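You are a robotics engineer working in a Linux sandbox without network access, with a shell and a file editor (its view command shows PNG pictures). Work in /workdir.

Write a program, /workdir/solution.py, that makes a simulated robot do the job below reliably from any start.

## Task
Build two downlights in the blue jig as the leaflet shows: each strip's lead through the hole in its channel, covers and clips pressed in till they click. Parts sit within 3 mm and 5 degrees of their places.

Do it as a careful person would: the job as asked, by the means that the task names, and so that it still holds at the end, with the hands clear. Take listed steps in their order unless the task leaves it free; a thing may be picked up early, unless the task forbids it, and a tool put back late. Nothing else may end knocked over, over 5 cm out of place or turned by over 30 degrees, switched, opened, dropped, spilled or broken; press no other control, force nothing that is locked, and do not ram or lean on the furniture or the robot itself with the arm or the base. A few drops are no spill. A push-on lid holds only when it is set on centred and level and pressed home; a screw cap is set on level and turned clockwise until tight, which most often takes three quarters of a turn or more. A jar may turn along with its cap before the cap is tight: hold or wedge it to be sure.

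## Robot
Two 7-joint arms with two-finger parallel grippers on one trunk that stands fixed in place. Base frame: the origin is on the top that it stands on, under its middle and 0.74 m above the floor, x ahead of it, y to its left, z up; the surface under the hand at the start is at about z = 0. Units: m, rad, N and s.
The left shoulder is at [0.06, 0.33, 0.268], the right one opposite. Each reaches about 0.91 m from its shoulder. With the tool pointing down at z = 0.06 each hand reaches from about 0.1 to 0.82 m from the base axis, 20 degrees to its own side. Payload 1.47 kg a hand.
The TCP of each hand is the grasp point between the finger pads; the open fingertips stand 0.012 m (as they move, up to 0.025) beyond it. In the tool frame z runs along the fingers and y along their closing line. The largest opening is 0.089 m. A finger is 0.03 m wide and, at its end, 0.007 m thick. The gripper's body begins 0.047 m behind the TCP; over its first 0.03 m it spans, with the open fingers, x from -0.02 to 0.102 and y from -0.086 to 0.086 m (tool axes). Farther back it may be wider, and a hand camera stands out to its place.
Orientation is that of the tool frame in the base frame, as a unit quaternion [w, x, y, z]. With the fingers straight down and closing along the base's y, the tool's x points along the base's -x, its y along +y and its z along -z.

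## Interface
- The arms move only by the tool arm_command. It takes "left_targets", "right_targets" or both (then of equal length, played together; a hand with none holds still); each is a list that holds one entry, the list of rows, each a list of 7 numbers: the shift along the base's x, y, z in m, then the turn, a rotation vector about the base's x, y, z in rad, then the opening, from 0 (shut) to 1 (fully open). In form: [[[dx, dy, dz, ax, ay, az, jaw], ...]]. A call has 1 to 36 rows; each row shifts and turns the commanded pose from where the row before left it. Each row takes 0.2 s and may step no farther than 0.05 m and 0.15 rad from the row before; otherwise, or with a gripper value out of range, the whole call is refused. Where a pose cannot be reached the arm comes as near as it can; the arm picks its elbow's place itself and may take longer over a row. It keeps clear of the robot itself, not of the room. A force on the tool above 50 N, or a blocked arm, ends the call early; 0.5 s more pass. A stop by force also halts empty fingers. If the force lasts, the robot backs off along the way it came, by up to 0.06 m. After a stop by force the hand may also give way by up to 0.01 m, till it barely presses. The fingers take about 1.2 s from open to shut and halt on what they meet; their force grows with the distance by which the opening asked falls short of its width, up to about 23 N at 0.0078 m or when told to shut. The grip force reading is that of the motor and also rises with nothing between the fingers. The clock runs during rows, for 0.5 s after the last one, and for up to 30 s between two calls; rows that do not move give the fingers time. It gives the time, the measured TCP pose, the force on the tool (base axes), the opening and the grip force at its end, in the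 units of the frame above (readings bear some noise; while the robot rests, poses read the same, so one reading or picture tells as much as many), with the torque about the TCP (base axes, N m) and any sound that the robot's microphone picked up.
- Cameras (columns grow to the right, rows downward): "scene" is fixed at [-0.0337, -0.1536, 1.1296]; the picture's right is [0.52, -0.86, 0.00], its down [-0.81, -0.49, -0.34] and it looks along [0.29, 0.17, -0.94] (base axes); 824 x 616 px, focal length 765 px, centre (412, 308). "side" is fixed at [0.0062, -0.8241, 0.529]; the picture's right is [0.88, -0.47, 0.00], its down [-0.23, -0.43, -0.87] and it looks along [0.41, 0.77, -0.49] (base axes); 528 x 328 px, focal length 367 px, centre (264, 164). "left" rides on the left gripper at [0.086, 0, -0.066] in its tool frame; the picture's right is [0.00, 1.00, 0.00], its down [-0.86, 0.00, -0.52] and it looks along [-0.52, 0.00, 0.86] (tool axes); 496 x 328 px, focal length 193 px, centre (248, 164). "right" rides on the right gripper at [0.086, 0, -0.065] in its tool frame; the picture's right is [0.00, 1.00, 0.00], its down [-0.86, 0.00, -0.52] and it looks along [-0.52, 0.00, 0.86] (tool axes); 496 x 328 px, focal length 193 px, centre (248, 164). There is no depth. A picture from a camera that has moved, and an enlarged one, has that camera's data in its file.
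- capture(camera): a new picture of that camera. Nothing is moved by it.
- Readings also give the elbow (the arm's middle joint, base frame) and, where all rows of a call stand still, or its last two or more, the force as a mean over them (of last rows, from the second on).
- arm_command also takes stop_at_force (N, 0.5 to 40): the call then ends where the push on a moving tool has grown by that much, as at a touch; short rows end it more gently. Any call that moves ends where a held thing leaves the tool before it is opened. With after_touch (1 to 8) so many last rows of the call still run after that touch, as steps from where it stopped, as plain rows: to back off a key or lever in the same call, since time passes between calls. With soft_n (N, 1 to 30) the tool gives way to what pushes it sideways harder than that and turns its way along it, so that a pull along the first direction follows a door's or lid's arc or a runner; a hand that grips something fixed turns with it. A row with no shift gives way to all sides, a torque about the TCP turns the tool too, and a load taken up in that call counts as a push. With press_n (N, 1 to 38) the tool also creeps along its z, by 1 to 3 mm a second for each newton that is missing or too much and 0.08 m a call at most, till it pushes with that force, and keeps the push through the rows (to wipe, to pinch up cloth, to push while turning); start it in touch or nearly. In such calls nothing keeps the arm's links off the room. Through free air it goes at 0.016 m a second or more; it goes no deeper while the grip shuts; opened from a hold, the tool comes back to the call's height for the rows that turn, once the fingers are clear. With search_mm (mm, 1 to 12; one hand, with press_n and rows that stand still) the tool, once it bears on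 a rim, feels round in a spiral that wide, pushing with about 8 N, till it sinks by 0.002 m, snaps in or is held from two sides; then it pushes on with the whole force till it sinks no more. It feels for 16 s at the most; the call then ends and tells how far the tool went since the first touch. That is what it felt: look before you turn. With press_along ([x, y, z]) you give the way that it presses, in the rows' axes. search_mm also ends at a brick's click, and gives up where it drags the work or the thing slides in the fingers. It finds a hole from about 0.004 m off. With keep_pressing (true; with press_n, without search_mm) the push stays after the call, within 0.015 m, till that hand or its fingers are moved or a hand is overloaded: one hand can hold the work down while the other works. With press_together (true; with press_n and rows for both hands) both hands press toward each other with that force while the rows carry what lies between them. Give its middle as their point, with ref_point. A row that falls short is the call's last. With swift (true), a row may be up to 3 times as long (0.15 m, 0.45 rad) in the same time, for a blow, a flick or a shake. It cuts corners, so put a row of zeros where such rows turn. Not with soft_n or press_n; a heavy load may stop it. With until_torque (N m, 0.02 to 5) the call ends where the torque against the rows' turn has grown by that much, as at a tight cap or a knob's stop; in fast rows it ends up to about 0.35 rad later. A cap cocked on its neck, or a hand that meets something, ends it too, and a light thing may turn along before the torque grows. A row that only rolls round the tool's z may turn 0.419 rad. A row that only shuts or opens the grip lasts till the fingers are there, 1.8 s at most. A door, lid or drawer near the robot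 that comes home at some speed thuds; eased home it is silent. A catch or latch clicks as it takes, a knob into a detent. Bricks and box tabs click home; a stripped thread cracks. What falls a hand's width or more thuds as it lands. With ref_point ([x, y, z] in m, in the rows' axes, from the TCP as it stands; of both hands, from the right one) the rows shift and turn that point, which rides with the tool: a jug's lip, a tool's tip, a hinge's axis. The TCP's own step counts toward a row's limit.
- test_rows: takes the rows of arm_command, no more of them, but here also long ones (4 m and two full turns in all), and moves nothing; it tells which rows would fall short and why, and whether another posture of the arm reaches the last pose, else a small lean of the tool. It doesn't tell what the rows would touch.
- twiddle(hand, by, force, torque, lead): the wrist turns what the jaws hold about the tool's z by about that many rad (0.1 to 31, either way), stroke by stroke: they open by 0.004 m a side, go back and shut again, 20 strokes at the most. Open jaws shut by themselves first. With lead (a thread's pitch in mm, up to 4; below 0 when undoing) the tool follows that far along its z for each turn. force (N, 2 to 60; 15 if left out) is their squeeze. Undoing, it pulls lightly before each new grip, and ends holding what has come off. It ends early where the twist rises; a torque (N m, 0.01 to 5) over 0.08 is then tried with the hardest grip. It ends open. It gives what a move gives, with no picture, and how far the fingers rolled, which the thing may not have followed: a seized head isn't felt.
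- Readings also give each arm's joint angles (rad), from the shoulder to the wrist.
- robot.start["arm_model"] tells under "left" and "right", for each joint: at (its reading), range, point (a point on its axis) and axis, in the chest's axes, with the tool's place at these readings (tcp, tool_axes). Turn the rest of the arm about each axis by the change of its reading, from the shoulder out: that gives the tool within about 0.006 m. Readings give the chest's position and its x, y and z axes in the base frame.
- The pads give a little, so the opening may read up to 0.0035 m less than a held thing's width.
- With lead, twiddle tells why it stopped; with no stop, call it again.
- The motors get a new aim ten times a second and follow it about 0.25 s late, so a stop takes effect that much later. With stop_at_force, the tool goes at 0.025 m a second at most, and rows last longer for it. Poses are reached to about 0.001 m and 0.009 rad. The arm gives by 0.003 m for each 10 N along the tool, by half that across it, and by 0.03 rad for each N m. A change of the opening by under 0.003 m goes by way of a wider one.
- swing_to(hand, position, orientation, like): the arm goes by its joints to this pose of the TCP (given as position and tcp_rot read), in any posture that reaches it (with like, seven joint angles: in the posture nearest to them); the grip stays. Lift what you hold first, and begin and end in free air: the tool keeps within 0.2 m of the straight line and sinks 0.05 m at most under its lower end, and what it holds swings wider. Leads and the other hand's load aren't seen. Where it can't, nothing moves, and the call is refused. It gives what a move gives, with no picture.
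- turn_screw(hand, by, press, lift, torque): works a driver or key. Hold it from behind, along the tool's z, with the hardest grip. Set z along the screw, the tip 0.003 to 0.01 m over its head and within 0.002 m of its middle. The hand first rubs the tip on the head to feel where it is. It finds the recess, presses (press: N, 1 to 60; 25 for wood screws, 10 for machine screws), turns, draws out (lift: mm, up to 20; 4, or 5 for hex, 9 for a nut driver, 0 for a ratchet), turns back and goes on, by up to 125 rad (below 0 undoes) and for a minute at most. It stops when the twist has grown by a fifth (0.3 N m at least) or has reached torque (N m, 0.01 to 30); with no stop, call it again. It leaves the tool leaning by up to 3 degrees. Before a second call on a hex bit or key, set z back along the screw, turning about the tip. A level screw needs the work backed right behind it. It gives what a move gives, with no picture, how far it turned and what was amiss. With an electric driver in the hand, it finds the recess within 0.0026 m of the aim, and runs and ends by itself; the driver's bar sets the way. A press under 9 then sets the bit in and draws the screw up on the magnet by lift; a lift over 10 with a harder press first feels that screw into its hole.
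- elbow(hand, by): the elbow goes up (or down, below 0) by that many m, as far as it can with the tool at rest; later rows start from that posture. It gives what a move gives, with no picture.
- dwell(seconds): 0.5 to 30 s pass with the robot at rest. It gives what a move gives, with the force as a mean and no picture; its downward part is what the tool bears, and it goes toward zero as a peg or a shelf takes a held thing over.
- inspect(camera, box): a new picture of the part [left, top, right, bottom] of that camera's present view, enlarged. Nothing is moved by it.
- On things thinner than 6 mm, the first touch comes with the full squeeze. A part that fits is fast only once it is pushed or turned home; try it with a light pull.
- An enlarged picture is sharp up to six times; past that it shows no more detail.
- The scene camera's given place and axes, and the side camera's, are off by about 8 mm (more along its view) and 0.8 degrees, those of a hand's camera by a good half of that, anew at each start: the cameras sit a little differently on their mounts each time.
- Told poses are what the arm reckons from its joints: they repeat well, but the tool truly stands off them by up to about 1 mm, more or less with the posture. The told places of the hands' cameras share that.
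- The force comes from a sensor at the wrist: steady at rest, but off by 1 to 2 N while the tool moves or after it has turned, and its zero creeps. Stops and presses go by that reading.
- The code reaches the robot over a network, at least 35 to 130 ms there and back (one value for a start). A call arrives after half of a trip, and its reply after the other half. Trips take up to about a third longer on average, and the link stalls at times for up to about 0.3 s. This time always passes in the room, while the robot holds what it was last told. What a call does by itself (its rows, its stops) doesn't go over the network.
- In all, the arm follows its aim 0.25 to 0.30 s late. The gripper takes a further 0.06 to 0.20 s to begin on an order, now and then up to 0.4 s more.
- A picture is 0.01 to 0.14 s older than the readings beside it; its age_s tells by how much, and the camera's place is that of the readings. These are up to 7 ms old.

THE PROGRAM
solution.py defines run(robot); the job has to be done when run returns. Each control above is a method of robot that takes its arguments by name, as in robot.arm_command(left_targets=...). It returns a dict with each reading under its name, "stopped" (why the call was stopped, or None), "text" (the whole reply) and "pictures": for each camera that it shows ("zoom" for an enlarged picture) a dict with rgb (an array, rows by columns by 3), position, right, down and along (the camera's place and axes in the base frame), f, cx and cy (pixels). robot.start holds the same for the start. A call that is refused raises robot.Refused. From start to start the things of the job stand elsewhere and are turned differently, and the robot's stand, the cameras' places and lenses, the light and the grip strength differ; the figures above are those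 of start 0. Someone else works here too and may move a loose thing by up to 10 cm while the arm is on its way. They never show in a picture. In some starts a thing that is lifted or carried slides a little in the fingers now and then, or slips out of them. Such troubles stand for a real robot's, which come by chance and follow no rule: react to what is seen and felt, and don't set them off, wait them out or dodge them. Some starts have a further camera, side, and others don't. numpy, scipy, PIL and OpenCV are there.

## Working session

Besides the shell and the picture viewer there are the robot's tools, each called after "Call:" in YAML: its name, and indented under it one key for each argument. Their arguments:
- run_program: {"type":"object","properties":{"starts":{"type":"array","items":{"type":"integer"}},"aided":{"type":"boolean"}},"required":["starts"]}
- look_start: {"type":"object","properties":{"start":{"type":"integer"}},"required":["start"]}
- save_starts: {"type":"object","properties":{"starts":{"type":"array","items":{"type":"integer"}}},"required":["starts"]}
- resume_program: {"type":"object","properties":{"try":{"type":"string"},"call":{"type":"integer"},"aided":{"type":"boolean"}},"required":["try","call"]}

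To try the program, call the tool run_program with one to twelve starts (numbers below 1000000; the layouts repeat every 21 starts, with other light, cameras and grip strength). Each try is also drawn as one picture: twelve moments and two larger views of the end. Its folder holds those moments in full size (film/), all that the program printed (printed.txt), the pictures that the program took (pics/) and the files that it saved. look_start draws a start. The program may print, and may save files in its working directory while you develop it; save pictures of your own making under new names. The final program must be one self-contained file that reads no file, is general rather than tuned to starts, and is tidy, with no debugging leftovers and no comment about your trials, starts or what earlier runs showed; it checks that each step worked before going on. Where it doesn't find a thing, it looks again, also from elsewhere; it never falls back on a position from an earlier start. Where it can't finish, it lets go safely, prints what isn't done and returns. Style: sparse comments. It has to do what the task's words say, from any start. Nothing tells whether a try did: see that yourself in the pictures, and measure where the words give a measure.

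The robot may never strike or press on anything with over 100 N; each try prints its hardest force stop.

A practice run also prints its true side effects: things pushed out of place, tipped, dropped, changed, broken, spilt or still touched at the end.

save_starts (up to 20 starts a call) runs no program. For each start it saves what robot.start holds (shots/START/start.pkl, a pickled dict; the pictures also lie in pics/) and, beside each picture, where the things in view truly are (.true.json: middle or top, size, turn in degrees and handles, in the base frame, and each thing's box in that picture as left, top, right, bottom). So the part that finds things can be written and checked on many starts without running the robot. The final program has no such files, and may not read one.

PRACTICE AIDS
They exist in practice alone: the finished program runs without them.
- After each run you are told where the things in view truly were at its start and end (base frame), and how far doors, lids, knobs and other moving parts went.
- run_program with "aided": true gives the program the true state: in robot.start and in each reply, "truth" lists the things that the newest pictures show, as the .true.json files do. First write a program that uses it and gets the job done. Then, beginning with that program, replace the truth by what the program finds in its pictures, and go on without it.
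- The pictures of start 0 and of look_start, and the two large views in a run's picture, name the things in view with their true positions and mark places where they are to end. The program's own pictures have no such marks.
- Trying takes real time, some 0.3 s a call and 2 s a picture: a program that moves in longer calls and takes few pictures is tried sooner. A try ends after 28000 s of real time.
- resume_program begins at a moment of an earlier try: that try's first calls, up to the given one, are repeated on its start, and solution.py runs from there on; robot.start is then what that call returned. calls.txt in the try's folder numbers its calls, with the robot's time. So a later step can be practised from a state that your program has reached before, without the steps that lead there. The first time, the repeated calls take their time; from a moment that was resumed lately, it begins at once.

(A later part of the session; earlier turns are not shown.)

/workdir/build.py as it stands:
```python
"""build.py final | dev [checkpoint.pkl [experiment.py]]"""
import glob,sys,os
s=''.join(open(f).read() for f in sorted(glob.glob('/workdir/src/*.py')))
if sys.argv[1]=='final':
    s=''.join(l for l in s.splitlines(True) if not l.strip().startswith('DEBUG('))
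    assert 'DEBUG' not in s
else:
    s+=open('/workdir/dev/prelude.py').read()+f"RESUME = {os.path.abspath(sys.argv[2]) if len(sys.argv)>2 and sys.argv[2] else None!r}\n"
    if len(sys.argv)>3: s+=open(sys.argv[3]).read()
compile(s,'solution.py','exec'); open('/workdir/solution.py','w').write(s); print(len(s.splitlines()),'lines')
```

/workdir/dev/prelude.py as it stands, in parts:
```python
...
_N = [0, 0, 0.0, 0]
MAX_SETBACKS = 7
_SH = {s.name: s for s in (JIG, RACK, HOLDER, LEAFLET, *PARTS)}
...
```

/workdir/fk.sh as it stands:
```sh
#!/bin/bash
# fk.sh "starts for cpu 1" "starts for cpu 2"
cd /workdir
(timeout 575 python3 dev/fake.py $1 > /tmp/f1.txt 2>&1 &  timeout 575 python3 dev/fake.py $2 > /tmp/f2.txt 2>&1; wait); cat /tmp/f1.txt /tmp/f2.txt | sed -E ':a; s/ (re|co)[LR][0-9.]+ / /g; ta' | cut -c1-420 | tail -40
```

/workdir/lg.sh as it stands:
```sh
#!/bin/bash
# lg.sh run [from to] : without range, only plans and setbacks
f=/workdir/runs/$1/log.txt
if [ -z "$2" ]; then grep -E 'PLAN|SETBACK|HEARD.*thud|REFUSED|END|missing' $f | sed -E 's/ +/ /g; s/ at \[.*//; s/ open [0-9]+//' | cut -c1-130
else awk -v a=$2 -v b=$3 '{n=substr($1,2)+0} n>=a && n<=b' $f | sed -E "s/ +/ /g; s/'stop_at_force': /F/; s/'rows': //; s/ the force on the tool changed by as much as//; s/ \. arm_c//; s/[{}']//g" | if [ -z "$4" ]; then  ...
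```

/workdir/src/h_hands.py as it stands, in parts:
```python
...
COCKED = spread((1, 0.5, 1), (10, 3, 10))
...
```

View /workdir/v/s.png

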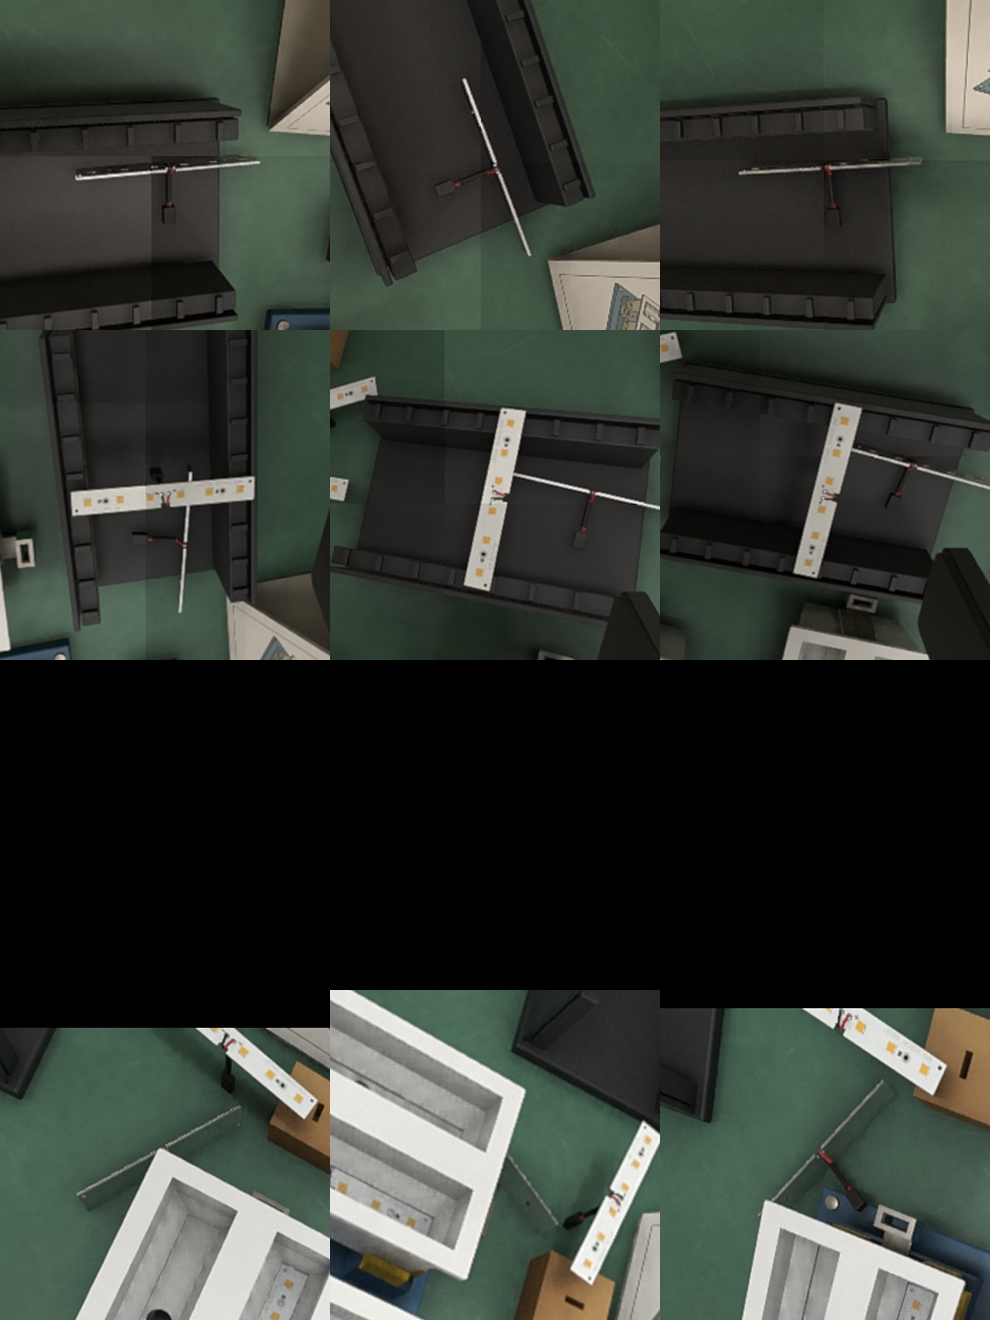

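```bash
cd /workdir && python3 -c "import cv2; print(cv2.__version__, hasattr(cv2,'createLineSegmentDetector'))"; for r in 21 23 28 30 33; do grep -B7 "slipped" runs/012_start$r/log.txt | grep -v "base #\|take #" | sed -E "s/ +/ /g; s/'stop_at_force': /F/; s/'rows': //; s/ \. arm_c//; s/[{}']//g; s/ q=.*//; s/F \[[^]]*\]//" | cut -c1-120; echo; done; sed -n 118,236p src/b_shapes.py
```

```text
4.12.0 True

[493 688s] r F3.5, 7 [ -0.1 -0.1 -18.6] jaw 45.0 [ 436.5 -460.1 40.7]  w 45.6 
[494 689s] r 1 [0. 0. 0.] jaw 0.0 [ 436.5 -460.1 40.7]  w 30.4 
[495 691s] r F10, 4 [-0.5 -0.2 19.5] jaw 0.0 [ 435.7 -460. 60.3]  w 30.4 
[496 693s] r 7 [ 0.4 -0. 94.9] jaw 0.0 [ 436.3 -460.6 154.8]  w 30.4
[497 693s] load #93 reflector bel 0.95 sup 0.91 n 186 tool d=[-0.4 0. 2. ] r=[ 0. -0.1 -0.1] 
[498 696s] . swing r [352.3 39.6 163.9]  w 0.0 STOP ght han the held thing left the tool; the commanded
[498 696s] SETBACK the reflector slipped out of its grip


[121 137s] l F3.5, 7 [ -0.4 0.7 -18.5] jaw 29.0 [283.1 137.8 69.1]  w 29.2 
[122 138s] l 1 [0. 0. 0.] jaw 0.0 [283.2 137.8 69.2]  w 14.8 
[123 139s] l F10, 4 [-0.2 0.4 19.4] jaw 0.0 [282.7 138.6 88.1]  w 14.8 
[124 142s] l 7 [ 0.9 -1. 85.6] jaw 0.0 [283.8 137.6 173.9]  w 14.8
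[125 142s] load #4 strip bel 0.88 sup 0.87 n 128 tool d=[ 0.1 -0.2 0. ] r=[ 0. -0. 0.1] 
[126 144s] . swing l [445.6 431.4 177.3]  w 0.0 STOP ft hand the held thing left the tool; the commanded
[126 144s] HEARD [heard: thud] thud
[126 144s] SETBACK the strip slipped out of its grip

[484 651s] r F3.5, 6 [ -0.3 0.2 -16.9] jaw 29.0 [339.3 222.3 58.6]  w 28.8 
[485 653s] r 1 [0. 0. 0.] jaw 0.0 [339.3 222.3 58.6]  w 14.7 
[486 654s] r F10, 5 [-0.2 -0.1 20.1] jaw 0.0 [339. 222.1 78.5]  w 14.7 
[487 656s] r 7 [ 0.4 0.1 95.2] jaw 0.0 [339.6 222.1 173.6]  w 14.7
[488 656s] load #87 strip bel 0.93 sup 0.90 n 127 tool d=[-0.7 0.2 0.6] r=[-0. 0.4 0. ] 
[489 658s] . swing r [333.1 -67.1 175.2]  w 0.0 STOP ght han the held thing left the tool; the commanded
[489 658s] HEARD [heard: thud] thud
[489 658s] SETBACK the strip slipped out of its grip



def jig_shape():
    spans, outlines = [(-84.5, 84.5, -130.5, 130.5, 0, 10)], []
    profile = ((0, 30), (7.3, 30), (7.3, 41.3), (3.5, 41.3), (0, 36.1))
    for nest, i in itertools.product((-65, 65), SIDES):
        spans.append((i * 35, i * 67, nest - 46, nest + 46, 10, 30))
        spans.append((i * 72.5, i * 81, nest * 1.81, nest * 1.94, 10, 12))
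        for j in SIDES:
            spans.append((i * 60.5, i * 67.8, nest + j * 18, nest + j * 38, 30, 41.3))
            spans.append((i * 38, i * 60, nest + j * 39.5, nest + j * 46.8, 30, 41.3))
            outlines.append([(i * (60.6 + u), nest + j * y, z) for u, z in profile for y in (18.1, 37.9)])
            outlines.append([(i * x, nest + j * (39.6 + u), z) for u, z in profile for x in (38, 59.8)])
    return Shape("jig", Boxes.of(*spans), [(corners, YELLOW) for corners in outlines])


def leaflet_shape():
    slope = turn(EY, -LEAFLET_SLOPE)
    boxes = Boxes.join([Boxes.of((0, 312, -217, 217, -12, 2)).at(slope), Boxes.of((90, 270, -217, 217, 0, 120))])
    return Shape("leaflet", boxes)


LEAFLET_SLOPE = 55 * DEG
JIG = jig_shape()
LEAFLET = leaflet_shape()
HOLDER = Shape("clip holder", Boxes.of((-23.2, 23.2, -90, 90, 0, 18)), [(block(-23.2, 23.2, -90, 90, 0, 18), RED)])
RACK = Shape(
    "rack",
    Boxes.of((-62, 62, -99, 99, 0, 8), *[(s * 44, s * 61.4, -94, 94, 8, 56) for s in SIDES]),
    [(block(-62, 62, -99, 99, 0, 8), -GREEN)] + [(block(s * 58.4, s * 61.4, -94, 94, 8, 55.8), -GREEN) for s in SIDES])
HOUSING = Shape(
    "housing",
    Boxes.of((-62, 62, -41, 41, 0, 24), (-61, 61, -10, 10, 24, 48),
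             *[span for s in SIDES for span in (
                 (-70.5, 70.5, s * 42, s * 52, 44, 48), (s * 61, s * 70.5, -52, 52, 44, 48),
                 (-65, 65, s * 42, s * 45, 20, 44), (s * 61, s * 65, -45, 45, 20, 44),
                 (s * 76.5, s * 87.5, -10.5, 10.5, 8, 20), (s * 60, s * 77, -8, 8, 8, 12))]),
    [(ring(-70.5, 70.5, -52, 52, 48), BRIGHT, EZ)] + [(ring(-61, 61, s * 10, s * 42, 48), -BRIGHT, EZ) for s in SIDES])
STRIP = Shape(
    "strip",
    Boxes.of((-56, 56, -7.5, 7.5, -1.6, 0), (-1.6, 1.6, -1.6, 1.6, -28, -1.6), (-3.5, 3.5, -2.5, 2.5, -39.6, -28)),
    [(block(-56, 56, -7.5, 7.5, -1.6, 0), BRIGHT, EZ + EY / 4, EZ - EY / 4),
     *[(block(-56, 56, s * 7.4, s * 7.5, -1.6, 0), BRIGHT, s * EY / 3 - EZ, s * EY) for s in SIDES],
     (block(-3.5, 3.5, -2.5, 2.5, -39.4, -28), -BRIGHT),
     (np.vstack([disc(0, 0, -26, 1.6)[::2], disc(0, 0, -3, 1.6)[::2]]), -BRIGHT),
     *[(ring(x - 2, x + 2, -2, 2, 0.6), YELLOW, EZ + EY / 4, EZ - EY / 4) for x in 18.7 * (np.arange(6) - 2.5)]],
    main=3, rests=(EZ, unit((0, 1, 0.14)), unit((0, -1, 0.14)), -EZ))
REFLECTOR = Shape(
    "reflector",
    Boxes.of((-56, 56, -8, 8, -21.5, -19),
             *[span for s in SIDES for span in (
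                 (-60.5, 60.5, s * 13.5, s * 15.5, -12, 0), (s * 58.5, s * 60.5, -15.5, 15.5, -12, 0),
                 (-58, 58, s * 8, s * 12, -17, -12))]),
    [(ring(-60.5, 60.5, -15.5, 15.5, 0), BRIGHT, EZ), (ring(-58.5, 58.5, -13.5, 13.5, 0), -BRIGHT, EZ)])
COVER = Shape(
    "cover",
    Boxes.of((-63.5, 63.5, -18.5, 18.5, -8, 0), (-57.5, 57.5, -12.5, 12.5, -14, -8)),
    [(block(-63.5, 63.5, -18.5, 18.5, -8, 0, 2), WARM)])
CLIP = Shape(
    "clip",
    Boxes.of((-2.5, 2.5, -10, 10, 4.5, 17.5), (-4.5, 4.5, -10, 10, -6.4, 3), (-1.2, 1.2, -5.7, 5.7, -17.4, -6.4)),
    [(block(-2.5, 2.5, -10, 10, 4.6, 17.5, 2), RED), (block(-1.2, 1.2, -5.7, 5.7, -17.3, -6.4), ANY),
     (block(-4.5, 4.5, -10, 10, -6.4, -5.3), ANY)],
    rests=(EX, -EX, EY, -EY))
PARTS = {HOUSING: 2, STRIP: 4, REFLECTOR: 4, COVER: 4, CLIP: 4}


class Thing:
    def __init__(self, shape, T, belief=1.0):
        self.shape, self.T, self.belief = shape, T, belief

    @property
    def position(self):
        return self.T[:3, 3]

    @property
    def boxes(self):
        return self.shape.boxes.at(self.T)

    def holds(self, point, margin=0.01):
        """Whether this is a part and the point lies within its bounds, or nearly."""
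        local, corners = apply(inv(self.T), point), self.shape.corners
        return self.shape in PARTS and (np.abs(local - np.clip(local, corners.min(0), corners.max(0))) < margin).all()


# ---------------------------------------------------------------- the robot's build

FULL_OPENING = 0.0889


def fingertip(opening):
    """How far the fingertips stand beyond the TCP; the fingers swing on 55 mm links."""
    return math.sqrt(0.055 ** 2 - (opening / 2 - 0.009) ** 2) - 0.0299


@functools.lru_cache(64)
def finger_boxes(opening, inner=None):
    """The fingers; with inner, all that they sweep between the two openings."""
    y, tip = opening / 2 / MM, fingertip(opening) / MM
    y0 = y if inner is None else inner / 2 / MM
    return Boxes.of(*[span for s in SIDES for span in (
        (-16, 16, s * y0, s * (y + 6.7), tip - 42, tip), (-8.5, 8.5, s * y0, s * (y + 13.7), tip - 42, tip - 7.5))])


@functools.lru_cache(64)
def palm_boxes(opening):
    y, tip = opening / 2 / MM, fingertip(opening) / MM
    return Boxes.of(
        (-20, 20, -48, 48, -77, -47), (-38, 38, -52, 52, -150, -77),
        (72, 122, -19, 19, -112, -57), (30, 108, -10, 10, -175, -95),
        *[span for s in SIDES for span in (
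            (-15, 15, s * (y + 1), s * (y + 22), tip - 54, tip - 40),
            (-15, 15, s * 10, s * max(y + 40, 55), tip - 105, tip - 52))])


def hand_boxes(opening, inner=None):
    return Boxes.join([finger_boxes(opening, inner), palm_boxes(opening)])
```

```bash
cd /workdir && sed -i 's/^MAX_SETBACKS = 7/MAX_SETBACKS = 10/' dev/prelude.py && (python3 dev/t_find.py 2>&1 | cut -c1-150 | tail -30) && timeout 400 ./fk.sh "21 23 28" "30 33 37" 2>&1 | cut -c1-420 | tail -12
```

```text
21 jistracllecaca [2, 4, 4, 4, 4] 0.8 3.0 34 min acc [0.64 0.83 0.84] max rej [(0.35, 'strip'), (0.35, 'strip')]
  OFF strip [0.309, 0.233, 0.024] 55 [-3.9 -0.5  3.6] 5.4 [(0.42, 15), (0.59, 60), (0.64, 60)]
23 jistracllecaca [2, 4, 4, 4, 4] 0.5 3.3 62 min acc [0.75 0.84 0.85] max rej [(0.39, 'reflector'), (0.41, 'reflector')]
  OFF reflector [0.126, -0.054, 0.011] 0 [ 4.4 -8.6 -0.3] 0.0 [(0.75, 0)]
25 jistracllecaca [2, 4, 4, 4, 4] 0.4 2.3 26 min acc [0.77 0.85 0.86] max rej [(0.25, 'reflector'), (0.32, 'reflector')]
  OFF reflector [0.297, -0.25, 0.011] 0 [ 1.1  0.8 -2.8] 0.3 [(1.0, 0)]
26 jistracllecaca [2, 4, 4, 4, 4] 0.4 3.5 68 min acc [0.8  0.87 0.89] max rej [(0.32, 'reflector'), (0.41, 'reflector')]
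27 jistracllecaca [2, 4, 4, 4, 4] 0.5 2.6 31 min acc [0.79 0.8  0.86] max rej [(0.28, 'reflector'), (0.33, 'reflector')]
28 jistracllecaca [2, 4, 4, 4, 4] 0.4 3.0 28 min acc [0.74 0.83 0.86] max rej [(0.35, 'reflector'), (0.44, 'strip')]
30 jistracllecaca [2, 4, 4, 4, 4] 0.6 2.5 34 min acc [0.74 0.88 0.89] max rej [(0.33, 'reflector'), (0.47, 'strip')]
32 jistracllecaca [2, 4, 4, 4, 4] 0.4 2.7 30 min acc [0.84 0.88 0.89] max rej [(0.29, 'reflector'), (0.3, 'reflector')]
33 jistracllecaca [2, 4, 4, 4, 4] 0.4 2.9 35 min acc [0.69 0.83 0.87] max rej [(0.3, 'reflector'), (0.38, 'reflector')]
36 jistracllecaca [2, 4, 4, 4, 4] 0.5 2.7 30 min acc [0.79 0.84 0.86] max rej [(0.35, 'reflector'), (0.46, 'strip')]
37 jistracllecaca [2, 4, 4, 4, 4] 0.4 2.6 26 min acc [0.86 0.88 0.91] max rej [(0.25, 'reflector'), (0.27, 'reflector')]
38 jistracllecaca [2, 4, 4, 4, 4] 0.6 2.6 26 min acc [0.85 0.86 0.89] max rej [(0.39, 'reflector'), (0.43, 'housing')]
0 97 s 91 stR0.0>aside stL4.0w2 stR0.8>aside clR1.6>aside clL2.0w20>aside hoL0.1 hoL0.5 stL0.0 stR0.0 stL0.2 stL3.1w15>aside stL0.0 clR0.4 clR0.4 clL1.8w20 clR1.4 clL6.9w35>aside clR1.8w20 clL0.4
2 41 s 70 stL0.0>aside clR7.2w35>aside clR1.7w20>aside hoL0.0 hoR0.1 stL0.0 stL0.0 stL0.1 stL0.1 clR0.3 clR0.5 clR1.1w20>aside clR0.4 clL2.5w20 clR1.1
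7 56 s 66 coR0.1>aside clL2.3>aside stL4.1w7 LAYDOWN hoL0.1 hoL0.1 stL0.0 stL0.0 stL0.1 stL2.2w2 stR1.4 clR0.4 clL1.1w20>aside clR0.4 clR1.2w20>aside clR0.4 clL2.2w20 clR0.7
9 124 s 83 stL0.0>aside clL1.8w20>aside hoL0.1 hoL0.5 stL0.0 stL0.1 stL1.2 stL4.0w7 stR0.9 clR0.4 clL1.1w20>aside clL0.4 clL1.6>aside clR1.8w20 clL1.4 clL2.0w20>aside clR1.8w20 clL0.2
12 72 s 69 stR0.1>aside stR0.1>aside clR3.2w35>aside hoL0.5 hoL0.6 stL0.0 stR0.0 stR0.1 stL0.1 clR0.4 clR1.0w20>aside clR0.6 clL1.2w20>aside clR0.3 clL7.5w35>aside clL1.9w20 clR1.0
16 56 s 79 stL2.3w2 stR2.4>aside clR5.8w35>aside clR1.0w20>aside hoL0.0 hoL0.6 stR0.0 stL0.1 stL1.1 stL1.2 clL0.3 clL0.4 clR1.1w20>aside clL0.5 clR1.9w20 clL1.5
```

```bash
cd /workdir && python3 build.py dev
```

```text
2153 lines
```

Call:
run_program:
  starts: [22,24,29,31,34,35,39,40,42,51]

```text
start 22: the program ran to its end; ended at 1035 s after 724 calls; force stops 0; side effects: none; picture: runs/013_start22/film.png
truly, at the start (base frame, m): downlight housing middle [0.306, 0.366, 0.024], turned 174.0 degrees; wired led strip middle [0.486, 0.586, 0.02], turned 36.0 degrees; channel reflector middle [0.136, 0.005, 0.011], turned 33.0 degrees; wired led strip middle [0.49, 0.468, 0.034], turned -3.0 degrees; channel reflector middle [0.151, -0.22, 0.011], turned 80.0 degrees; downlight housing middle [0.223, 0.602, 0.024], turned -13.0 degrees; wired led strip middle [0.488, 0.42, 0.034], turned -3.0 degrees; channel reflector middle [0.256, -0.088, 0.011], turned -115.0 degrees; wired led strip middle [0.485, 0.372, 0.034], turned -3.0 degrees; channel reflector middle [0.252, -0.239, 0.011], turned -88.0 degrees; channel cover middle [0.454, -0.026, 0.007], turned -1.0 degrees; spring clip middle [0.518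, 0.227, 0.005], turned 157.0 degrees; channel cover middle [0.423, -0.156, 0.007], turned 171.0 degrees; spring clip middle [0.489, 0.306, 0.005], turned -74.0 degrees; channel cover middle [0.414, -0.357, 0.007], turned 161.0 degrees; spring clip middle [0.198, 0.106, 0.005], turned -78.0 degrees
truly, at the end (base frame, m): downlight housing middle [0.33, 0.235, 0.054], turned 180.0 degrees; wired led strip middle [0.331, 0.262, 0.036], turned 0.0 degrees; channel reflector middle [0.33, 0.261, 0.067], turned 0.0 degrees; wired led strip middle [0.33, 0.08, 0.036], turned 0.0 degrees; channel reflector middle [0.331, 0.079, 0.067], turned 0.0 degrees; downlight housing middle [0.331, 0.105, 0.054], turned 0.0 degrees; wired led strip middle [0.331, 0.131, 0.036], turned 0.0 degrees; channel reflector middle [0.33, 0.209, 0.067], turned -180.0 degrees; wired led strip middle [0.33, 0.21, 0.036], turned 0.0 degrees; channel reflector middle [0.331, 0.131, 0.067], turned 180.0 degrees; channel cover middle [0.33, 0.261, 0.079], turned 0.0 degrees; spring clip middle [0.248, 0.236, 0.057], turned 180.0 degrees; channel cover middle [0.33, 0.079, 0.079], turned 180.0 degrees; spring clip middle [0.412, 0.235, 0.057], turned -180.0 degrees; channel cover middle [0.331, 0.131, 0.079], turned -180.0 degrees; spring clip middle [0.413, 0.105, 0.057], turned 179.0 degrees
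Trying again: the clip is not seen where it was set down.
Trying again: the fingers did not get to the clip.
Both downlights are built.

start 24: the program ran to its end; ended at 1537 s after 989 calls; force stops 0; side effects: none; picture: runs/013_start24/film.png
truly, at the start (base frame, m): downlight housing middle [0.276, 0.402, 0.024], turned -3.0 degrees; wired led strip middle [0.484, 0.594, 0.02], turned -71.0 degrees; channel reflector middle [0.272, -0.024, 0.011], turned -1.0 degrees; wired led strip middle [0.496, 0.488, 0.034], turned -4.0 degrees; channel reflector middle [0.254, -0.081, 0.011], turned 6.0 degrees; downlight housing middle [0.283, 0.604, 0.024], turned -104.0 degrees; wired led strip middle [0.492, 0.44, 0.034], turned -4.0 degrees; channel reflector middle [0.261, -0.195, 0.011], turned 2.0 degrees; wired led strip middle [0.314, 0.276, 0.03], turned 177.0 degrees; channel reflector middle [0.418, -0.376, 0.011], turned -157.0 degrees; channel cover middle [0.427, -0.011, 0.007], turned 9.0 degrees; spring clip middle [0.098, 0.187, 0.005], turned -18.0 degrees; channel cover middle [0.431, -0.075, 0.007], turned 0.0 degrees; spring clip middle [0.437, 0.188, 0.005], turned 107.0 degrees; channel cover middle [0.432, -0.133, 0.007], turned -4.0 degrees; spring clip middle [0.376, 0.313, 0.008], turned -90.0 degrees
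truly, at the end (base frame, m): downlight housing middle [0.33, 0.105, 0.054], turned 0.0 degrees; wired led strip middle [0.331, 0.079, 0.036], turned -180.0 degrees; channel reflector middle [0.331, 0.079, 0.067], turned 0.0 degrees; wired led strip middle [0.33, 0.131, 0.036], turned 0.0 degrees; channel reflector middle [0.33, 0.131, 0.067], turned 0.0 degrees; downlight housing middle [0.33, 0.235, 0.054], turned 180.0 degrees; wired led strip middle [0.33, 0.261, 0.036], turned 1.0 degrees; channel reflector middle [0.331, 0.261, 0.067], turned 0.0 degrees; wired led strip middle [0.331, 0.21, 0.036], turned 180.0 degrees; channel reflector middle [0.331, 0.209, 0.067], turned 180.0 degrees; channel cover middle [0.33, 0.261, 0.079], turned 0.0 degrees; spring clip middle [0.412, 0.105, 0.057], turned -179.0 degrees; channel cover middle [0.33, 0.131, 0.079], turned 0.0 degrees; spring clip middle [0.248, 0.105, 0.057], turned 0.0 degrees; channel cover middle [0.33, 0.209, 0.079], turned 0.0 degrees; spring clip middle [0.412, 0.235, 0.057], turned 180.0 degrees
Trying again: the housing is not where it was seen.
Trying again: the clip slipped out of its grip.
Trying again: the clip slipped out of its grip.
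Trying again: the left arm found no way.
Trying again: the left arm found no way.
Trying again: the fingers did not shut on the clip.
Both downlights are built.

start 29: the program ran to its end; ended at 817 s after 915 calls; force stops 0; side effects: none; picture: runs/013_start29/film.png
truly, at the start (base frame, m): downlight housing middle [0.275, 0.244, 0.024], turned 0.0 degrees; wired led strip middle [0.458, 0.45, 0.02], turned -158.0 degrees; channel reflector middle [0.283, -0.173, 0.011], turned 8.0 degrees; wired led strip middle [0.478, 0.322, 0.028], turned -59.0 degrees; channel reflector middle [0.212, -0.236, 0.011], turned 8.0 degrees; downlight housing middle [0.2, 0.42, 0.024], turned -82.0 degrees; wired led strip middle [0.466, 0.18, 0.02], turned 19.0 degrees; channel reflector middle [0.216, -0.316, 0.011], turned 7.0 degrees; wired led strip middle [0.285, 0.154, 0.02], turned -180.0 degrees; channel reflector middle [0.211, -0.417, 0.011], turned 67.0 degrees; channel cover middle [0.441, -0.153, 0.007], turned 7.0 degrees; spring clip middle [0.129, 0.048, 0.005], turned 154.0 degrees; channel cover middle [0.454, -0.24, 0.007], turned -13.0 degrees; spring clip middle [0.466, -0.085, 0.005], turned 24.0 degrees; channel cover middle [0.554, -0.331, 0.007], turned 0.0 degrees; spring clip middle [0.149, -0.07, 0.005], turned -145.0 degrees
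truly, at the end (base frame, m): downlight housing middle [0.33, -0.045, 0.054], turned 0.0 degrees; wired led strip middle [0.33, -0.019, 0.036], turned 179.0 degrees; channel reflector middle [0.283, -0.173, 0.011], turned 8.0 degrees; wired led strip middle [0.33, 0.111, 0.036], turned 0.0 degrees; channel reflector middle [0.212, -0.236, 0.011], turned 8.0 degrees; downlight housing middle [0.33, 0.085, 0.054], turned 0.0 degrees; wired led strip middle [0.33, -0.071, 0.036], turned 0.0 degrees; channel reflector middle [0.216, -0.316, 0.011], turned 7.0 degrees; wired led strip middle [0.321, 0.392, 0.018], turned 180.0 degrees; channel reflector middle [0.211, -0.417, 0.011], turned 67.0 degrees; channel cover middle [0.441, -0.153, 0.007], turned 7.0 degrees; spring clip middle [0.129, 0.048, 0.005], turned 154.0 degrees; channel cover middle [0.454, -0.24, 0.007], turned -13.0 degrees; spring clip middle [0.466, -0.085, 0.005], turned 24.0 degrees; channel cover middle [0.554, -0.331, 0.007], turned 0.0 degrees; spring clip middle [0.149, -0.07, 0.005], turned -145.0 degrees
Trying again: the strip is not seen where it was set down.
Trying again: the housing slipped out of its grip.
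Trying again: the strip is not where it was seen.
Trying again: the strip is not where it was seen.
Trying again: the fingers did not shut on the strip.
Trying again: no strip can be taken.
Trying again: no strip can be taken.
Trying again: no strip can be taken.
Trying again: no strip can be taken.
Trying again: no strip can be taken.
Not fitted: 1 x strip, 4 x reflector, 4 x cover, 4 x clip.
                      ^^^^^^^^^^^^^^^^^^^^^^^^^^^^^^^^^^^^^
RuntimeError: enough setbacks

start 31: the program ran to its end; ended at 1012 s after 741 calls; force stops 0; side effects: none; picture: runs/013_start31/film.png
truly, at the start (base frame, m): downlight housing middle [0.232, 0.247, 0.024], turned -3.0 degrees; wired led strip middle [0.437, 0.47, 0.02], turned -91.0 degrees; channel reflector middle [0.185, -0.478, 0.011], turned -8.0 degrees; wired led strip middle [0.25, 0.11, 0.03], turned 88.0 degrees; channel reflector middle [0.209, -0.246, 0.011], turned 2.0 degrees; downlight housing middle [0.174, 0.483, 0.024], turned -27.0 degrees; wired led strip middle [0.457, 0.275, 0.034], turned 4.0 degrees; channel reflector middle [0.217, -0.311, 0.011], turned -3.0 degrees; wired led strip middle [0.246, 0.015, 0.03], turned -163.0 degrees; channel reflector middle [0.21, -0.393, 0.011], turned -7.0 degrees; channel cover middle [0.399, -0.188, 0.007], turned -3.0 degrees; spring clip middle [0.367, 0.134, 0.015], turned 155.0 degrees; channel cover middle [0.228, -0.154, 0.007], turned 152.0 degrees; spring clip middle [0.358, -0.122, 0.009], turned 116.0 degrees; channel cover middle [0.385, -0.316, 0.007], turned -149.0 degrees; spring clip middle [0.431, 0.15, 0.005], turned -58.0 degrees
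truly, at the end (base frame, m): downlight housing middle [0.28, 0.086, 0.054], turned 0.0 degrees; wired led strip middle [0.279, -0.07, 0.036], turned 180.0 degrees; channel reflector middle [0.281, 0.06, 0.067], turned 0.0 degrees; wired led strip middle [0.281, 0.06, 0.036], turned 0.0 degrees; channel reflector middle [0.28, -0.019, 0.067], turned 0.0 degrees; downlight housing middle [0.279, -0.045, 0.054], turned 0.0 degrees; wired led strip middle [0.281, 0.111, 0.036], turned 0.0 degrees; channel reflector middle [0.281, 0.111, 0.067], turned 0.0 degrees; wired led strip middle [0.28, -0.019, 0.036], turned -180.0 degrees; channel reflector middle [0.279, -0.071, 0.067], turned 0.0 degrees; channel cover middle [0.279, -0.019, 0.079], turned 0.0 degrees; spring clip middle [0.197, -0.045, 0.057], turned -180.0 degrees; channel cover middle [0.28, 0.112, 0.079], turned 180.0 degrees; spring clip middle [0.362, 0.086, 0.057], turned -179.0 degrees; channel cover middle [0.279, -0.071, 0.079], turned 180.0 degrees; spring clip middle [0.361, -0.045, 0.057], turned -180.0 degrees
Trying again: the fingers did not get to the housing.
Both downlights are built.

start 34: the program ran to its end; ended at 975 s after 1147 calls; force stops 0; side effects: none; picture: runs/013_start34/film.png
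truly, at the start (base frame, m): downlight housing middle [0.249, 0.348, 0.024], turned -2.0 degrees; wired led strip middle [0.423, 0.617, 0.02], turned 85.0 degrees; channel reflector middle [0.215, -0.025, 0.011], turned 0.0 degrees; wired led strip middle [0.528, 0.586, 0.02], turned 23.0 degrees; channel reflector middle [0.1, -0.171, 0.011], turned 112.0 degrees; downlight housing middle [0.181, 0.536, 0.024], turned -58.0 degrees; wired led strip middle [0.49, 0.431, 0.034], turned 0.0 degrees; channel reflector middle [0.215, -0.343, 0.011], turned 114.0 degrees; wired led strip middle [0.383, 0.492, 0.02], turned 101.0 degrees; channel reflector middle [0.31, -0.13, 0.011], turned 100.0 degrees; channel cover middle [0.432, -0.001, 0.007], turned 16.0 degrees; spring clip middle [0.168, 0.191, 0.005], turned 171.0 degrees; channel cover middle [0.453, -0.085, 0.007], turned 14.0 degrees; spring clip middle [0.185, 0.049, 0.005], turned 69.0 degrees; channel cover middle [0.426, -0.176, 0.007], turned -15.0 degrees; spring clip middle [0.198, 0.108, 0.005], turned 151.0 degrees
truly, at the end (base frame, m): downlight housing middle [0.33, 0.105, 0.054], turned 0.0 degrees; wired led strip middle [0.33, 0.131, 0.036], turned 0.0 degrees; channel reflector middle [0.215, -0.025, 0.011], turned 0.0 degrees; wired led strip middle [0.331, 0.21, 0.036], turned 0.0 degrees; channel reflector middle [0.1, -0.171, 0.011], turned 112.0 degrees; downlight housing middle [0.33, 0.235, 0.054], turned 180.0 degrees; wired led strip middle [0.33, 0.209, 0.076], turned 0.0 degrees; channel reflector middle [0.215, -0.343, 0.011], turned 114.0 degrees; wired led strip middle [0.331, 0.079, 0.036], turned 1.0 degrees; channel reflector middle [0.31, -0.13, 0.011], turned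 100.0 degrees; channel cover middle [0.432, -0.001, 0.007], turned 16.0 degrees; spring clip middle [0.168, 0.191, 0.005], turned 171.0 degrees; channel cover middle [0.453, -0.085, 0.007], turned 14.0 degrees; spring clip middle [0.185, 0.049, 0.005], turned 69.0 degrees; channel cover middle [0.426, -0.176, 0.007], turned -15.0 degrees; spring clip middle [0.198, 0.108, 0.005], turned 151.0 degrees
Trying again: the strip slipped out of its grip.
Trying again: no strip can be taken.
Trying again: no strip can be taken.
Trying again: no strip can be taken.
Trying again: no strip can be taken.
Trying again: no strip can be taken.
Trying again: no strip can be taken.
Trying again: no strip can be taken.
Trying again: the fingers did not shut on the strip.
Trying again: no strip can be taken.
Not fitted: 1 x strip, 4 x reflector, 4 x cover, 4 x clip.
                      ^^^^^^^^^^^^^^^^^^^^^^^^^^^^^^^^^^^^^
RuntimeError: enough setbacks

start 35: the program ran to its end; ended at 1283 s after 918 calls; force stops 0; side effects: none; picture: runs/013_start35/film.png
truly, at the start (base frame, m): downlight housing middle [0.321, 0.388, 0.024], turned -1.0 degrees; wired led strip middle [0.361, 0.588, 0.02], turned 87.0 degrees; channel reflector middle [0.139, 0.115, 0.011], turned -86.0 degrees; wired led strip middle [0.28, 0.305, 0.02], turned -178.0 degrees; channel reflector middle [0.162, -0.053, 0.011], turned 22.0 degrees; downlight housing middle [0.207, 0.559, 0.024], turned 109.0 degrees; wired led strip middle [0.529, 0.602, 0.02], turned 43.0 degrees; channel reflector middle [0.24, -0.15, 0.011], turned -11.0 degrees; wired led strip middle [0.3, 0.213, 0.03], turned -85.0 degrees; channel reflector middle [0.222, -0.226, 0.011], turned 3.0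 degrees; channel cover middle [0.442, -0.007, 0.007], turned 178.0 degrees; spring clip middle [0.198, 0.161, 0.005], turned 67.0 degrees; channel cover middle [0.274, -0.301, 0.007], turned -165.0 degrees; spring clip middle [0.306, -0.058, 0.005], turned -165.0 degrees; channel cover middle [0.405, -0.148, 0.007], turned -108.0 degrees; spring clip middle [0.418, 0.24, 0.014], turned -180.0 degrees
truly, at the end (base frame, m): downlight housing middle [0.33, 0.235, 0.054], turned 0.0 degrees; wired led strip middle [0.33, 0.131, 0.036], turned -1.0 degrees; channel reflector middle [0.33, 0.209, 0.067], turned 0.0 degrees; wired led strip middle [0.331, 0.209, 0.036], turned 180.0 degrees; channel reflector middle [0.33, 0.079, 0.067], turned -1.0 degrees; downlight housing middle [0.33, 0.105, 0.054], turned 0.0 degrees; wired led strip middle [0.331, 0.261, 0.036], turned 0.0 degrees; channel reflector middle [0.331, 0.261, 0.067], turned 0.0 degrees; wired led strip middle [0.33, 0.078, 0.036], turned 179.0 degrees; channel reflector middle [0.331, 0.13, 0.067], turned -1.0 degrees; channel cover middle [0.331, 0.261, 0.079], turned 180.0 degrees; spring clip middle [0.248, 0.235, 0.057], turned 179.0 degrees; channel cover middle [0.33, 0.209, 0.079], turned 0.0 degrees; spring clip middle [0.248, 0.105, 0.057], turned -1.0 degrees; channel cover middle [0.33, 0.079, 0.079], turned 180.0 degrees; spring clip middle [0.412, 0.104, 0.057], turned 180.0 degrees
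Trying again: the strip is not seen where it was set down.
Trying again: no way to set the clip down.
Trying again: the left arm found no way.
Trying again: the fingers did not get to the clip.
Both downlights are built.

start 39: the program ran to its end; ended at 1193 s after 800 calls; force stops 0; side effects: none; picture: runs/013_start39/film.png
truly, at the start (base frame, m): downlight housing middle [0.27, 0.373, 0.024], turned -178.0 degrees; wired led strip middle [0.515, 0.61, 0.02], turned 109.0 degrees; channel reflector middle [0.159, -0.022, 0.011], turned 176.0 degrees; wired led strip middle [0.32, 0.226, 0.03], turned -42.0 degrees; channel reflector middle [0.302, -0.004, 0.011], turned -8.0 degrees; downlight housing middle [0.295, 0.584, 0.024], turned 168.0 degrees; wired led strip middle [0.543, 0.384, 0.02], turned -3.0 degrees; channel reflector middle [0.161, 0.118, 0.011], turned 68.0 degrees; wired led strip middle [0.504, 0.421, 0.034], turned -5.0 degrees; channel reflector middle [0.172, -0.176, 0.011], turned 71.0 degrees; channel cover middle [0.453, -0.043, 0.007], turned 21.0 degrees; spring clip middle [0.502, 0.32, 0.005], turned 112.0 degrees; channel cover middle [0.345, -0.305, 0.007], turned -5.0 degrees; spring clip middle [0.425, 0.156, 0.008], turned 180.0 degrees; channel cover middle [0.44, -0.135, 0.007], turned 8.0 degrees; spring clip middle [0.434, 0.319, 0.005], turned -55.0 degrees
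truly, at the end (base frame, m): downlight housing middle [0.331, 0.104, 0.054], turned 180.0 degrees; wired led strip middle [0.331, 0.13, 0.036], turned 0.0 degrees; channel reflector middle [0.33, 0.21, 0.067], turned 180.0 degrees; wired led strip middle [0.33, 0.209, 0.036], turned 0.0 degrees; channel reflector middle [0.331, 0.131, 0.067], turned 180.0 degrees; downlight housing middle [0.33, 0.235, 0.054], turned 180.0 degrees; wired led strip middle [0.33, 0.079, 0.036], turned 0.0 degrees; channel reflector middle [0.33, 0.262, 0.067], turned 180.0 degrees; wired led strip middle [0.33, 0.262, 0.036], turned 0.0 degrees; channel reflector middle [0.331, 0.079, 0.067], turned 0.0 degrees; channel cover middle [0.331, 0.13, 0.079], turned 0.0 degrees; spring clip middle [0.412, 0.235, 0.057], turned -180.0 degrees; channel cover middle [0.33, 0.078, 0.079], turned 0.0 degrees; spring clip middle [0.413, 0.104, 0.057], turned -180.0 degrees; channel cover middle [0.33, 0.261, 0.079], turned 0.0 degrees; spring clip middle [0.248, 0.236, 0.057], turned 0.0 degrees
Trying again: the fingers did not shut on the reflector.
Trying again: the fingers did not shut on the reflector.
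Both downlights are built.

start 40: the program ran to its end; ended at 1198 s after 870 calls; force stops 0; side effects: none; picture: runs/013_start40/film.png
truly, at the start (base frame, m): downlight housing middle [0.293, 0.077, 0.024], turned 3.0 degrees; wired led strip middle [0.502, 0.24, 0.034], turned -2.0 degrees; channel reflector middle [0.254, -0.319, 0.011], turned -7.0 degrees; wired led strip middle [0.509, 0.277, 0.02], turned 3.0 degrees; channel reflector middle [0.226, -0.387, 0.011], turned 168.0 degrees; downlight housing middle [0.234, 0.28, 0.024], turned -119.0 degrees; wired led strip middle [0.306, -0.055, 0.03], turned -162.0 degrees; channel reflector middle [0.311, -0.508, 0.011], turned -89.0 degrees; wired led strip middle [0.498, 0.096, 0.034], turned -2.0 degrees; channel reflector middle [0.129, -0.561, 0.011], turned 123.0 degrees; channel cover middle [0.44, -0.315, 0.007], turned -1.0 degrees; spring clip middle [0.336, -0.26, 0.015], turned 48.0 degrees; channel cover middle [0.451, -0.416, 0.007], turned 55.0 degrees; spring clip middle [0.192, -0.079, 0.005], turned 16.0 degrees; channel cover middle [0.492, -0.624, 0.007], turned -18.0 degrees; spring clip middle [0.469, 0.012, 0.005], turned 121.0 degrees
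truly, at the end (base frame, m): downlight housing middle [0.33, -0.195, 0.054], turned 0.0 degrees; wired led strip middle [0.33, -0.039, 0.036], turned 0.0 degrees; channel reflector middle [0.33, -0.091, 0.067], turned -1.0 degrees; wired led strip middle [0.331, -0.222, 0.036], turned 0.0 degrees; channel reflector middle [0.33, -0.038, 0.067], turned 180.0 degrees; downlight housing middle [0.33, -0.065, 0.054], turned 180.0 degrees; wired led strip middle [0.331, -0.169, 0.036], turned -180.0 degrees; channel reflector middle [0.331, -0.222, 0.067], turned 0.0 degrees; wired led strip middle [0.33, -0.091, 0.036], turned 0.0 degrees; channel reflector middle [0.33, -0.169, 0.067], turned -180.0 degrees; channel cover middle [0.331, -0.221, 0.079], turned 0.0 degrees; spring clip middle [0.412, -0.065, 0.057], turned -180.0 degrees; channel cover middle [0.33, -0.039, 0.079], turned 0.0 degrees; spring clip middle [0.248, -0.196, 0.057], turned 0.0 degrees; channel cover middle [0.33, -0.091, 0.079], turned 0.0 degrees; spring clip middle [0.412, -0.195, 0.057], turned 180.0 degrees
Trying again: the fingers did not get to the housing.
Trying again: the cover slipped out of its grip.
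Trying again: no way to set the clip down.
Both downlights are built.

start 42: the program ran to its end; ended at 1695 s after 1627 calls; force stops 0; side effects: none; picture: runs/013_start42/film.png
truly, at the start (base frame, m): downlight housing middle [0.257, 0.404, 0.024], turned -1.0 degrees; wired led strip middle [0.508, 0.367, 0.02], turned 89.0 degrees; channel reflector middle [0.182, -0.139, 0.011], turned -120.0 degrees; wired led strip middle [0.491, 0.582, 0.02], turned 121.0 degrees; channel reflector middle [0.465, -0.321, 0.011], turned -55.0 degrees; downlight housing middle [0.231, 0.598, 0.024], turned -179.0 degrees; wired led strip middle [0.357, 0.133, 0.03], turned -141.0 degrees; channel reflector middle [0.279, -0.193, 0.011], turned -101.0 degrees; wired led strip middle [0.309, 0.233, 0.024], turned 5.0 degrees; channel reflector middle [0.198, -0.383, 0.011], turned -74.0 degrees; channel cover middle [0.39, -0.065, 0.007], turned -1.0 degrees; spring clip middle [0.275, -0.086, 0.005], turned -111.0 degrees; channel cover middle [0.388, -0.163, 0.007], turned -22.0 degrees; spring clip middle [0.378, 0.054, 0.008], turned -168.0 degrees; channel cover middle [0.061, -0.193, 0.007], turned -84.0 degrees; spring clip middle [0.371, 0.013, 0.011], turned -171.0 degrees
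truly, at the end (base frame, m): downlight housing middle [0.28, 0.056, 0.054], turned 0.0 degrees; wired led strip middle [0.281, 0.029, 0.036], turned 0.0 degrees; channel reflector middle [0.273, 0.045, 0.091], turned -174.0 degrees; wired led strip middle [0.281, 0.159, 0.036], turned -180.0 degrees; channel reflector middle [0.282, 0.16, 0.085], turned 0.0 degrees; downlight housing middle [0.28, 0.185, 0.054], turned -180.0 degrees; wired led strip middle [0.28, 0.082, 0.036], turned 0.0 degrees; channel reflector middle [0.281, 0.159, 0.067], turned 0.0 degrees; wired led strip middle [0.279, 0.212, 0.036], turned 0.0 degrees; channel reflector middle [0.28, 0.211, 0.067], turned 1.0 degrees; channel cover middle [0.39, -0.065, 0.007], turned -1.0 degrees; spring clip middle [0.275, -0.086, 0.005], turned -111.0 degrees; channel cover middle [0.388, -0.163, 0.007], turned -22.0 degrees; spring clip middle [0.36, -0.227, 0.005], turned -90.0 degrees; channel cover middle [0.061, -0.193, 0.007], turned -84.0 degrees; spring clip middle [0.441, -0.289, 0.005], turned -91.0 degrees
Trying again: the strip is not seen where it was set down.
Trying again: the strip is not seen where it was set down.
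Trying again: the reflector slipped out of its grip.
Trying again: the reflector did not go home.
Trying again: the reflector slipped out of its grip.
Trying again: the reflector is not where it was seen.
Trying again: the reflector did not go home.
Trying again: the reflector did not go home.
Trying again: no reflector can be taken.
Trying again: no reflector can be taken.
Not fitted: 2 x reflector, 4 x cover, 4 x clip.
                      ^^^^^^^^^^^^^^^^^^^^^^^^^^^^^^^^^^^^^
RuntimeError: enough setbacks

start 51: the program ran to its end; ended at 1135 s after 1263 calls; force stops 0; side effects: none; picture: runs/013_start51/film.png
truly, at the start (base frame, m): downlight housing middle [0.266, 0.347, 0.024], turned -4.0 degrees; wired led strip middle [0.502, 0.541, 0.02], turned 109.0 degrees; channel reflector middle [0.096, 0.12, 0.011], turned -149.0 degrees; wired led strip middle [0.443, 0.552, 0.02], turned 87.0 degrees; channel reflector middle [0.185, -0.059, 0.011], turned -1.0 degrees; downlight housing middle [0.23, 0.523, 0.024], turned 172.0 degrees; wired led strip middle [0.442, 0.331, 0.013], turned 82.0 degrees; channel reflector middle [0.159, -0.188, 0.011], turned -96.0 degrees; wired led strip middle [0.283, 0.138, 0.03], turned 115.0 degrees; channel reflector middle [0.263, -0.18, 0.011], turned 171.0 degrees; channel cover middle [0.404, -0.066, 0.007], turned 7.0 degrees; spring clip middle [0.142, 0.392, 0.005], turned -85.0 degrees; channel cover middle [0.378, -0.393, 0.007], turned -13.0 degrees; spring clip middle [0.201, 0.111, 0.015], turned -172.0 degrees; channel cover middle [0.21, -0.373, 0.007], turned -25.0 degrees; spring clip middle [0.342, -0.013, 0.014], turned 90.0 degrees
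truly, at the end (base frame, m): downlight housing middle [0.28, 0.056, 0.054], turned 0.0 degrees; wired led strip middle [0.279, 0.03, 0.036], turned 0.0 degrees; channel reflector middle [0.096, 0.12, 0.011], turned -149.0 degrees; wired led strip middle [0.28, 0.081, 0.036], turned 0.0 degrees; channel reflector middle [0.185, -0.059, 0.011], turned -1.0 degrees; downlight housing middle [0.28, 0.185, 0.054], turned 180.0 degrees; wired led strip middle [0.281, 0.211, 0.036], turned -180.0 degrees; channel reflector middle [0.159, -0.188, 0.011], turned -96.0 degrees; wired led strip middle [0.28, 0.159, 0.036], turned 180.0 degrees; channel reflector middle [0.263, -0.18, 0.011], turned 171.0 degrees; channel cover middle [0.404, -0.066, 0.007], turned 7.0 degrees; channel cover middle [0.378, -0.393, 0.007], turned -13.0 degrees; spring clip middle [0.38, -0.152, 0.005], turned 137.0 degrees; channel cover middle [0.21, -0.373, 0.007], turned -25.0 degrees; spring clip middle [0.342, -0.013, 0.014], turned 90.0 degrees; channel cover middle [0.439, -0.264, 0.007], turned 131.0 degrees
Trying again: the strip slipped out of its grip.
Trying again: no strip can be taken.
Trying again: no strip can be taken.
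Trying again: no strip can be taken.
Trying again: no strip can be taken.
Trying again: no strip can be taken.
Trying again: no strip can be taken.
Trying again: no strip can be taken.
Trying again: no strip can be taken.
Trying again: no strip can be taken.
Not fitted: 1 x strip, 4 x reflector, 4 x cover, 4 x clip.
                      ^^^^^^^^^^^^^^^^^^^^^^^^^^^^^^^^^^^^^
RuntimeError: enough setbacks
```

```bash
cd /workdir; for r in 34 51 29; do ./lg.sh 013_start$r | cut -c1-112 | uniq -f2 | tail -11; echo; done; ./lg.sh 013_start42 | cut -c1-112 | tail -17
```

```text
[342 342s] PLAN strip [382.5 492.5 39.6] yaw 100.6 tilt 0.0 left cost 0.1 width 15 tooltilt 0
[450 438s] SETBACK no strip can be taken
[785 688s] REFUSED swing_to it found no way there; nothing moved to q=-1.00,-1.14,-0.57,2.70,0.14,1.78,-2.01
[847 742s] REFUSED swing_to it found no way there; nothing moved to q=1.81,-0.89,0.02,2.66,-0.38,1.95,2.59
[865 752s] SETBACK no strip can be taken
[1024 862s] PLAN strip [ 227. -329.5 39.7] yaw 113.8 tilt 82.2 right cost 4.1 width 2 tooltilt 26
[1033 882s] SETBACK the fingers did not shut on the strip
[1139 967s] SETBACK no strip can be taken
 DEBUG("SETBACK", setback)
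 if _N[3] >= MAX_SETBACKS: raise RuntimeError("enough setbacks")
[1141 975s] END real 1415 cpu 60

[283 323s] REFUSED swing_to it found no way there; nothing moved to q=1.36,-0.86,0.02,2.64,-0.36,1.96,2.58
[350 377s] REFUSED swing_to it found no way there; nothing moved to q=-0.55,-1.09,-0.58,2.67,0.13,1.79,-2.01
[367 386s] PLAN strip [443.3 550.8 39.6] yaw 87.2 tilt 0.0 left cost 0.1 width 15 tooltilt 0
[393 428s] PLAN strip [502. 539.6 39.6] yaw 109.1 tilt 0.0 left cost 1.3 width 15 tooltilt 8
[437 481s] PLAN strip [461.1 329.1 16. ] yaw 81.6 tilt 82.0 left cost 4.0 width 7 tooltilt 8
[568 618s] SETBACK no strip can be taken
[973 918s] REFUSED swing_to it found no way there; nothing moved to q=2.09,-1.68,0.09,2.80,-0.46,2.28,1.76
[990 928s] SETBACK no strip can be taken
 DEBUG("SETBACK", setback)
 if _N[3] >= MAX_SETBACKS: raise RuntimeError("enough setbacks")
[1254 1135s] END real 1605 cpu 59

[382 416s] PLAN strip [477.8 321.8 47.6] yaw 121.2 tilt 0.0 left cost 0.1 width 15 tooltilt 0
[407 450s] PLAN strip [534. -98.1 41.3] yaw 89.8 tilt 88.4 left cost 2.3 width 2 tooltilt 2
[411 456s] SETBACK the strip is not where it was seen
[443 476s] PLAN strip [534.5 -97. 44.4] yaw 89.2 tilt 84.9 right cost 2.3 width 2 tooltilt 7
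[447 483s] SETBACK the strip is not where it was seen
[475 500s] PLAN strip [544.8 -98.5 23.5] yaw 89.6 tilt 134.8 left cost 3.8 width 2 tooltilt 37
[487 520s] SETBACK the fingers did not shut on the strip
[601 604s] SETBACK no strip can be taken
 DEBUG("SETBACK", setback)
 if _N[3] >= MAX_SETBACKS: raise RuntimeError("enough setbacks")
[915 816s] END real 1159 cpu 48

[834 971s] PLAN reflector [180.4 -88.7 21.5] yaw 45.4 tilt 0.0 right cost 0.1 width 31 tooltilt 0
[848 999s] SETBACK the reflector slipped out of its grip
[881 1027s] PLAN reflector [ 385.4 -143.2 26.5] yaw 157.9 tilt 4.9 left cost 0.1 width 31 tooltilt 5
[889 1043s] SETBACK the reflector is not where it was seen
[1017 1148s] PLAN reflector [ 198.7 -383.8 21.5] yaw 105.6 tilt 0.0 right cost 2.1 width 31 tooltilt 25
[1078 1218s] SETBACK the reflector did not go home
[1241 1350s] PLAN reflector [164.7 -88.9 21.5] yaw 0.7 tilt 0.0 left cost 0.1 width 31 tooltilt 0
[1260 1382s] SETBACK the reflector did not go home
[1420 1521s] PLAN reflector [260.3 551.3 21.5] yaw 44.8 tilt 0.0 left cost 0.0 width 31 tooltilt 0
[1536 1629s] SETBACK no reflector can be taken
[1602 1676s] REFUSED swing_to it found no way there; nothing moved to q=1.83,-1.81,0.09,2.82,-0.49,2.20,1.46
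[1603 1678s] REFUSED swing_to it found no way there; nothing moved to q=1.83,-1.81,0.09,2.82,-0.49,2.20,1.46
[1604 1679s] REFUSED swing_to it found no way there; nothing moved to q=1.83,-1.81,0.09,2.82,-0.49,2.20,1.46
[1622 1688s] SETBACK no reflector can be taken
 DEBUG("SETBACK", setback)
 if _N[3] >= MAX_SETBACKS: raise RuntimeError("enough setbacks")
[1624 1695s] END real 2305 cpu 78
```

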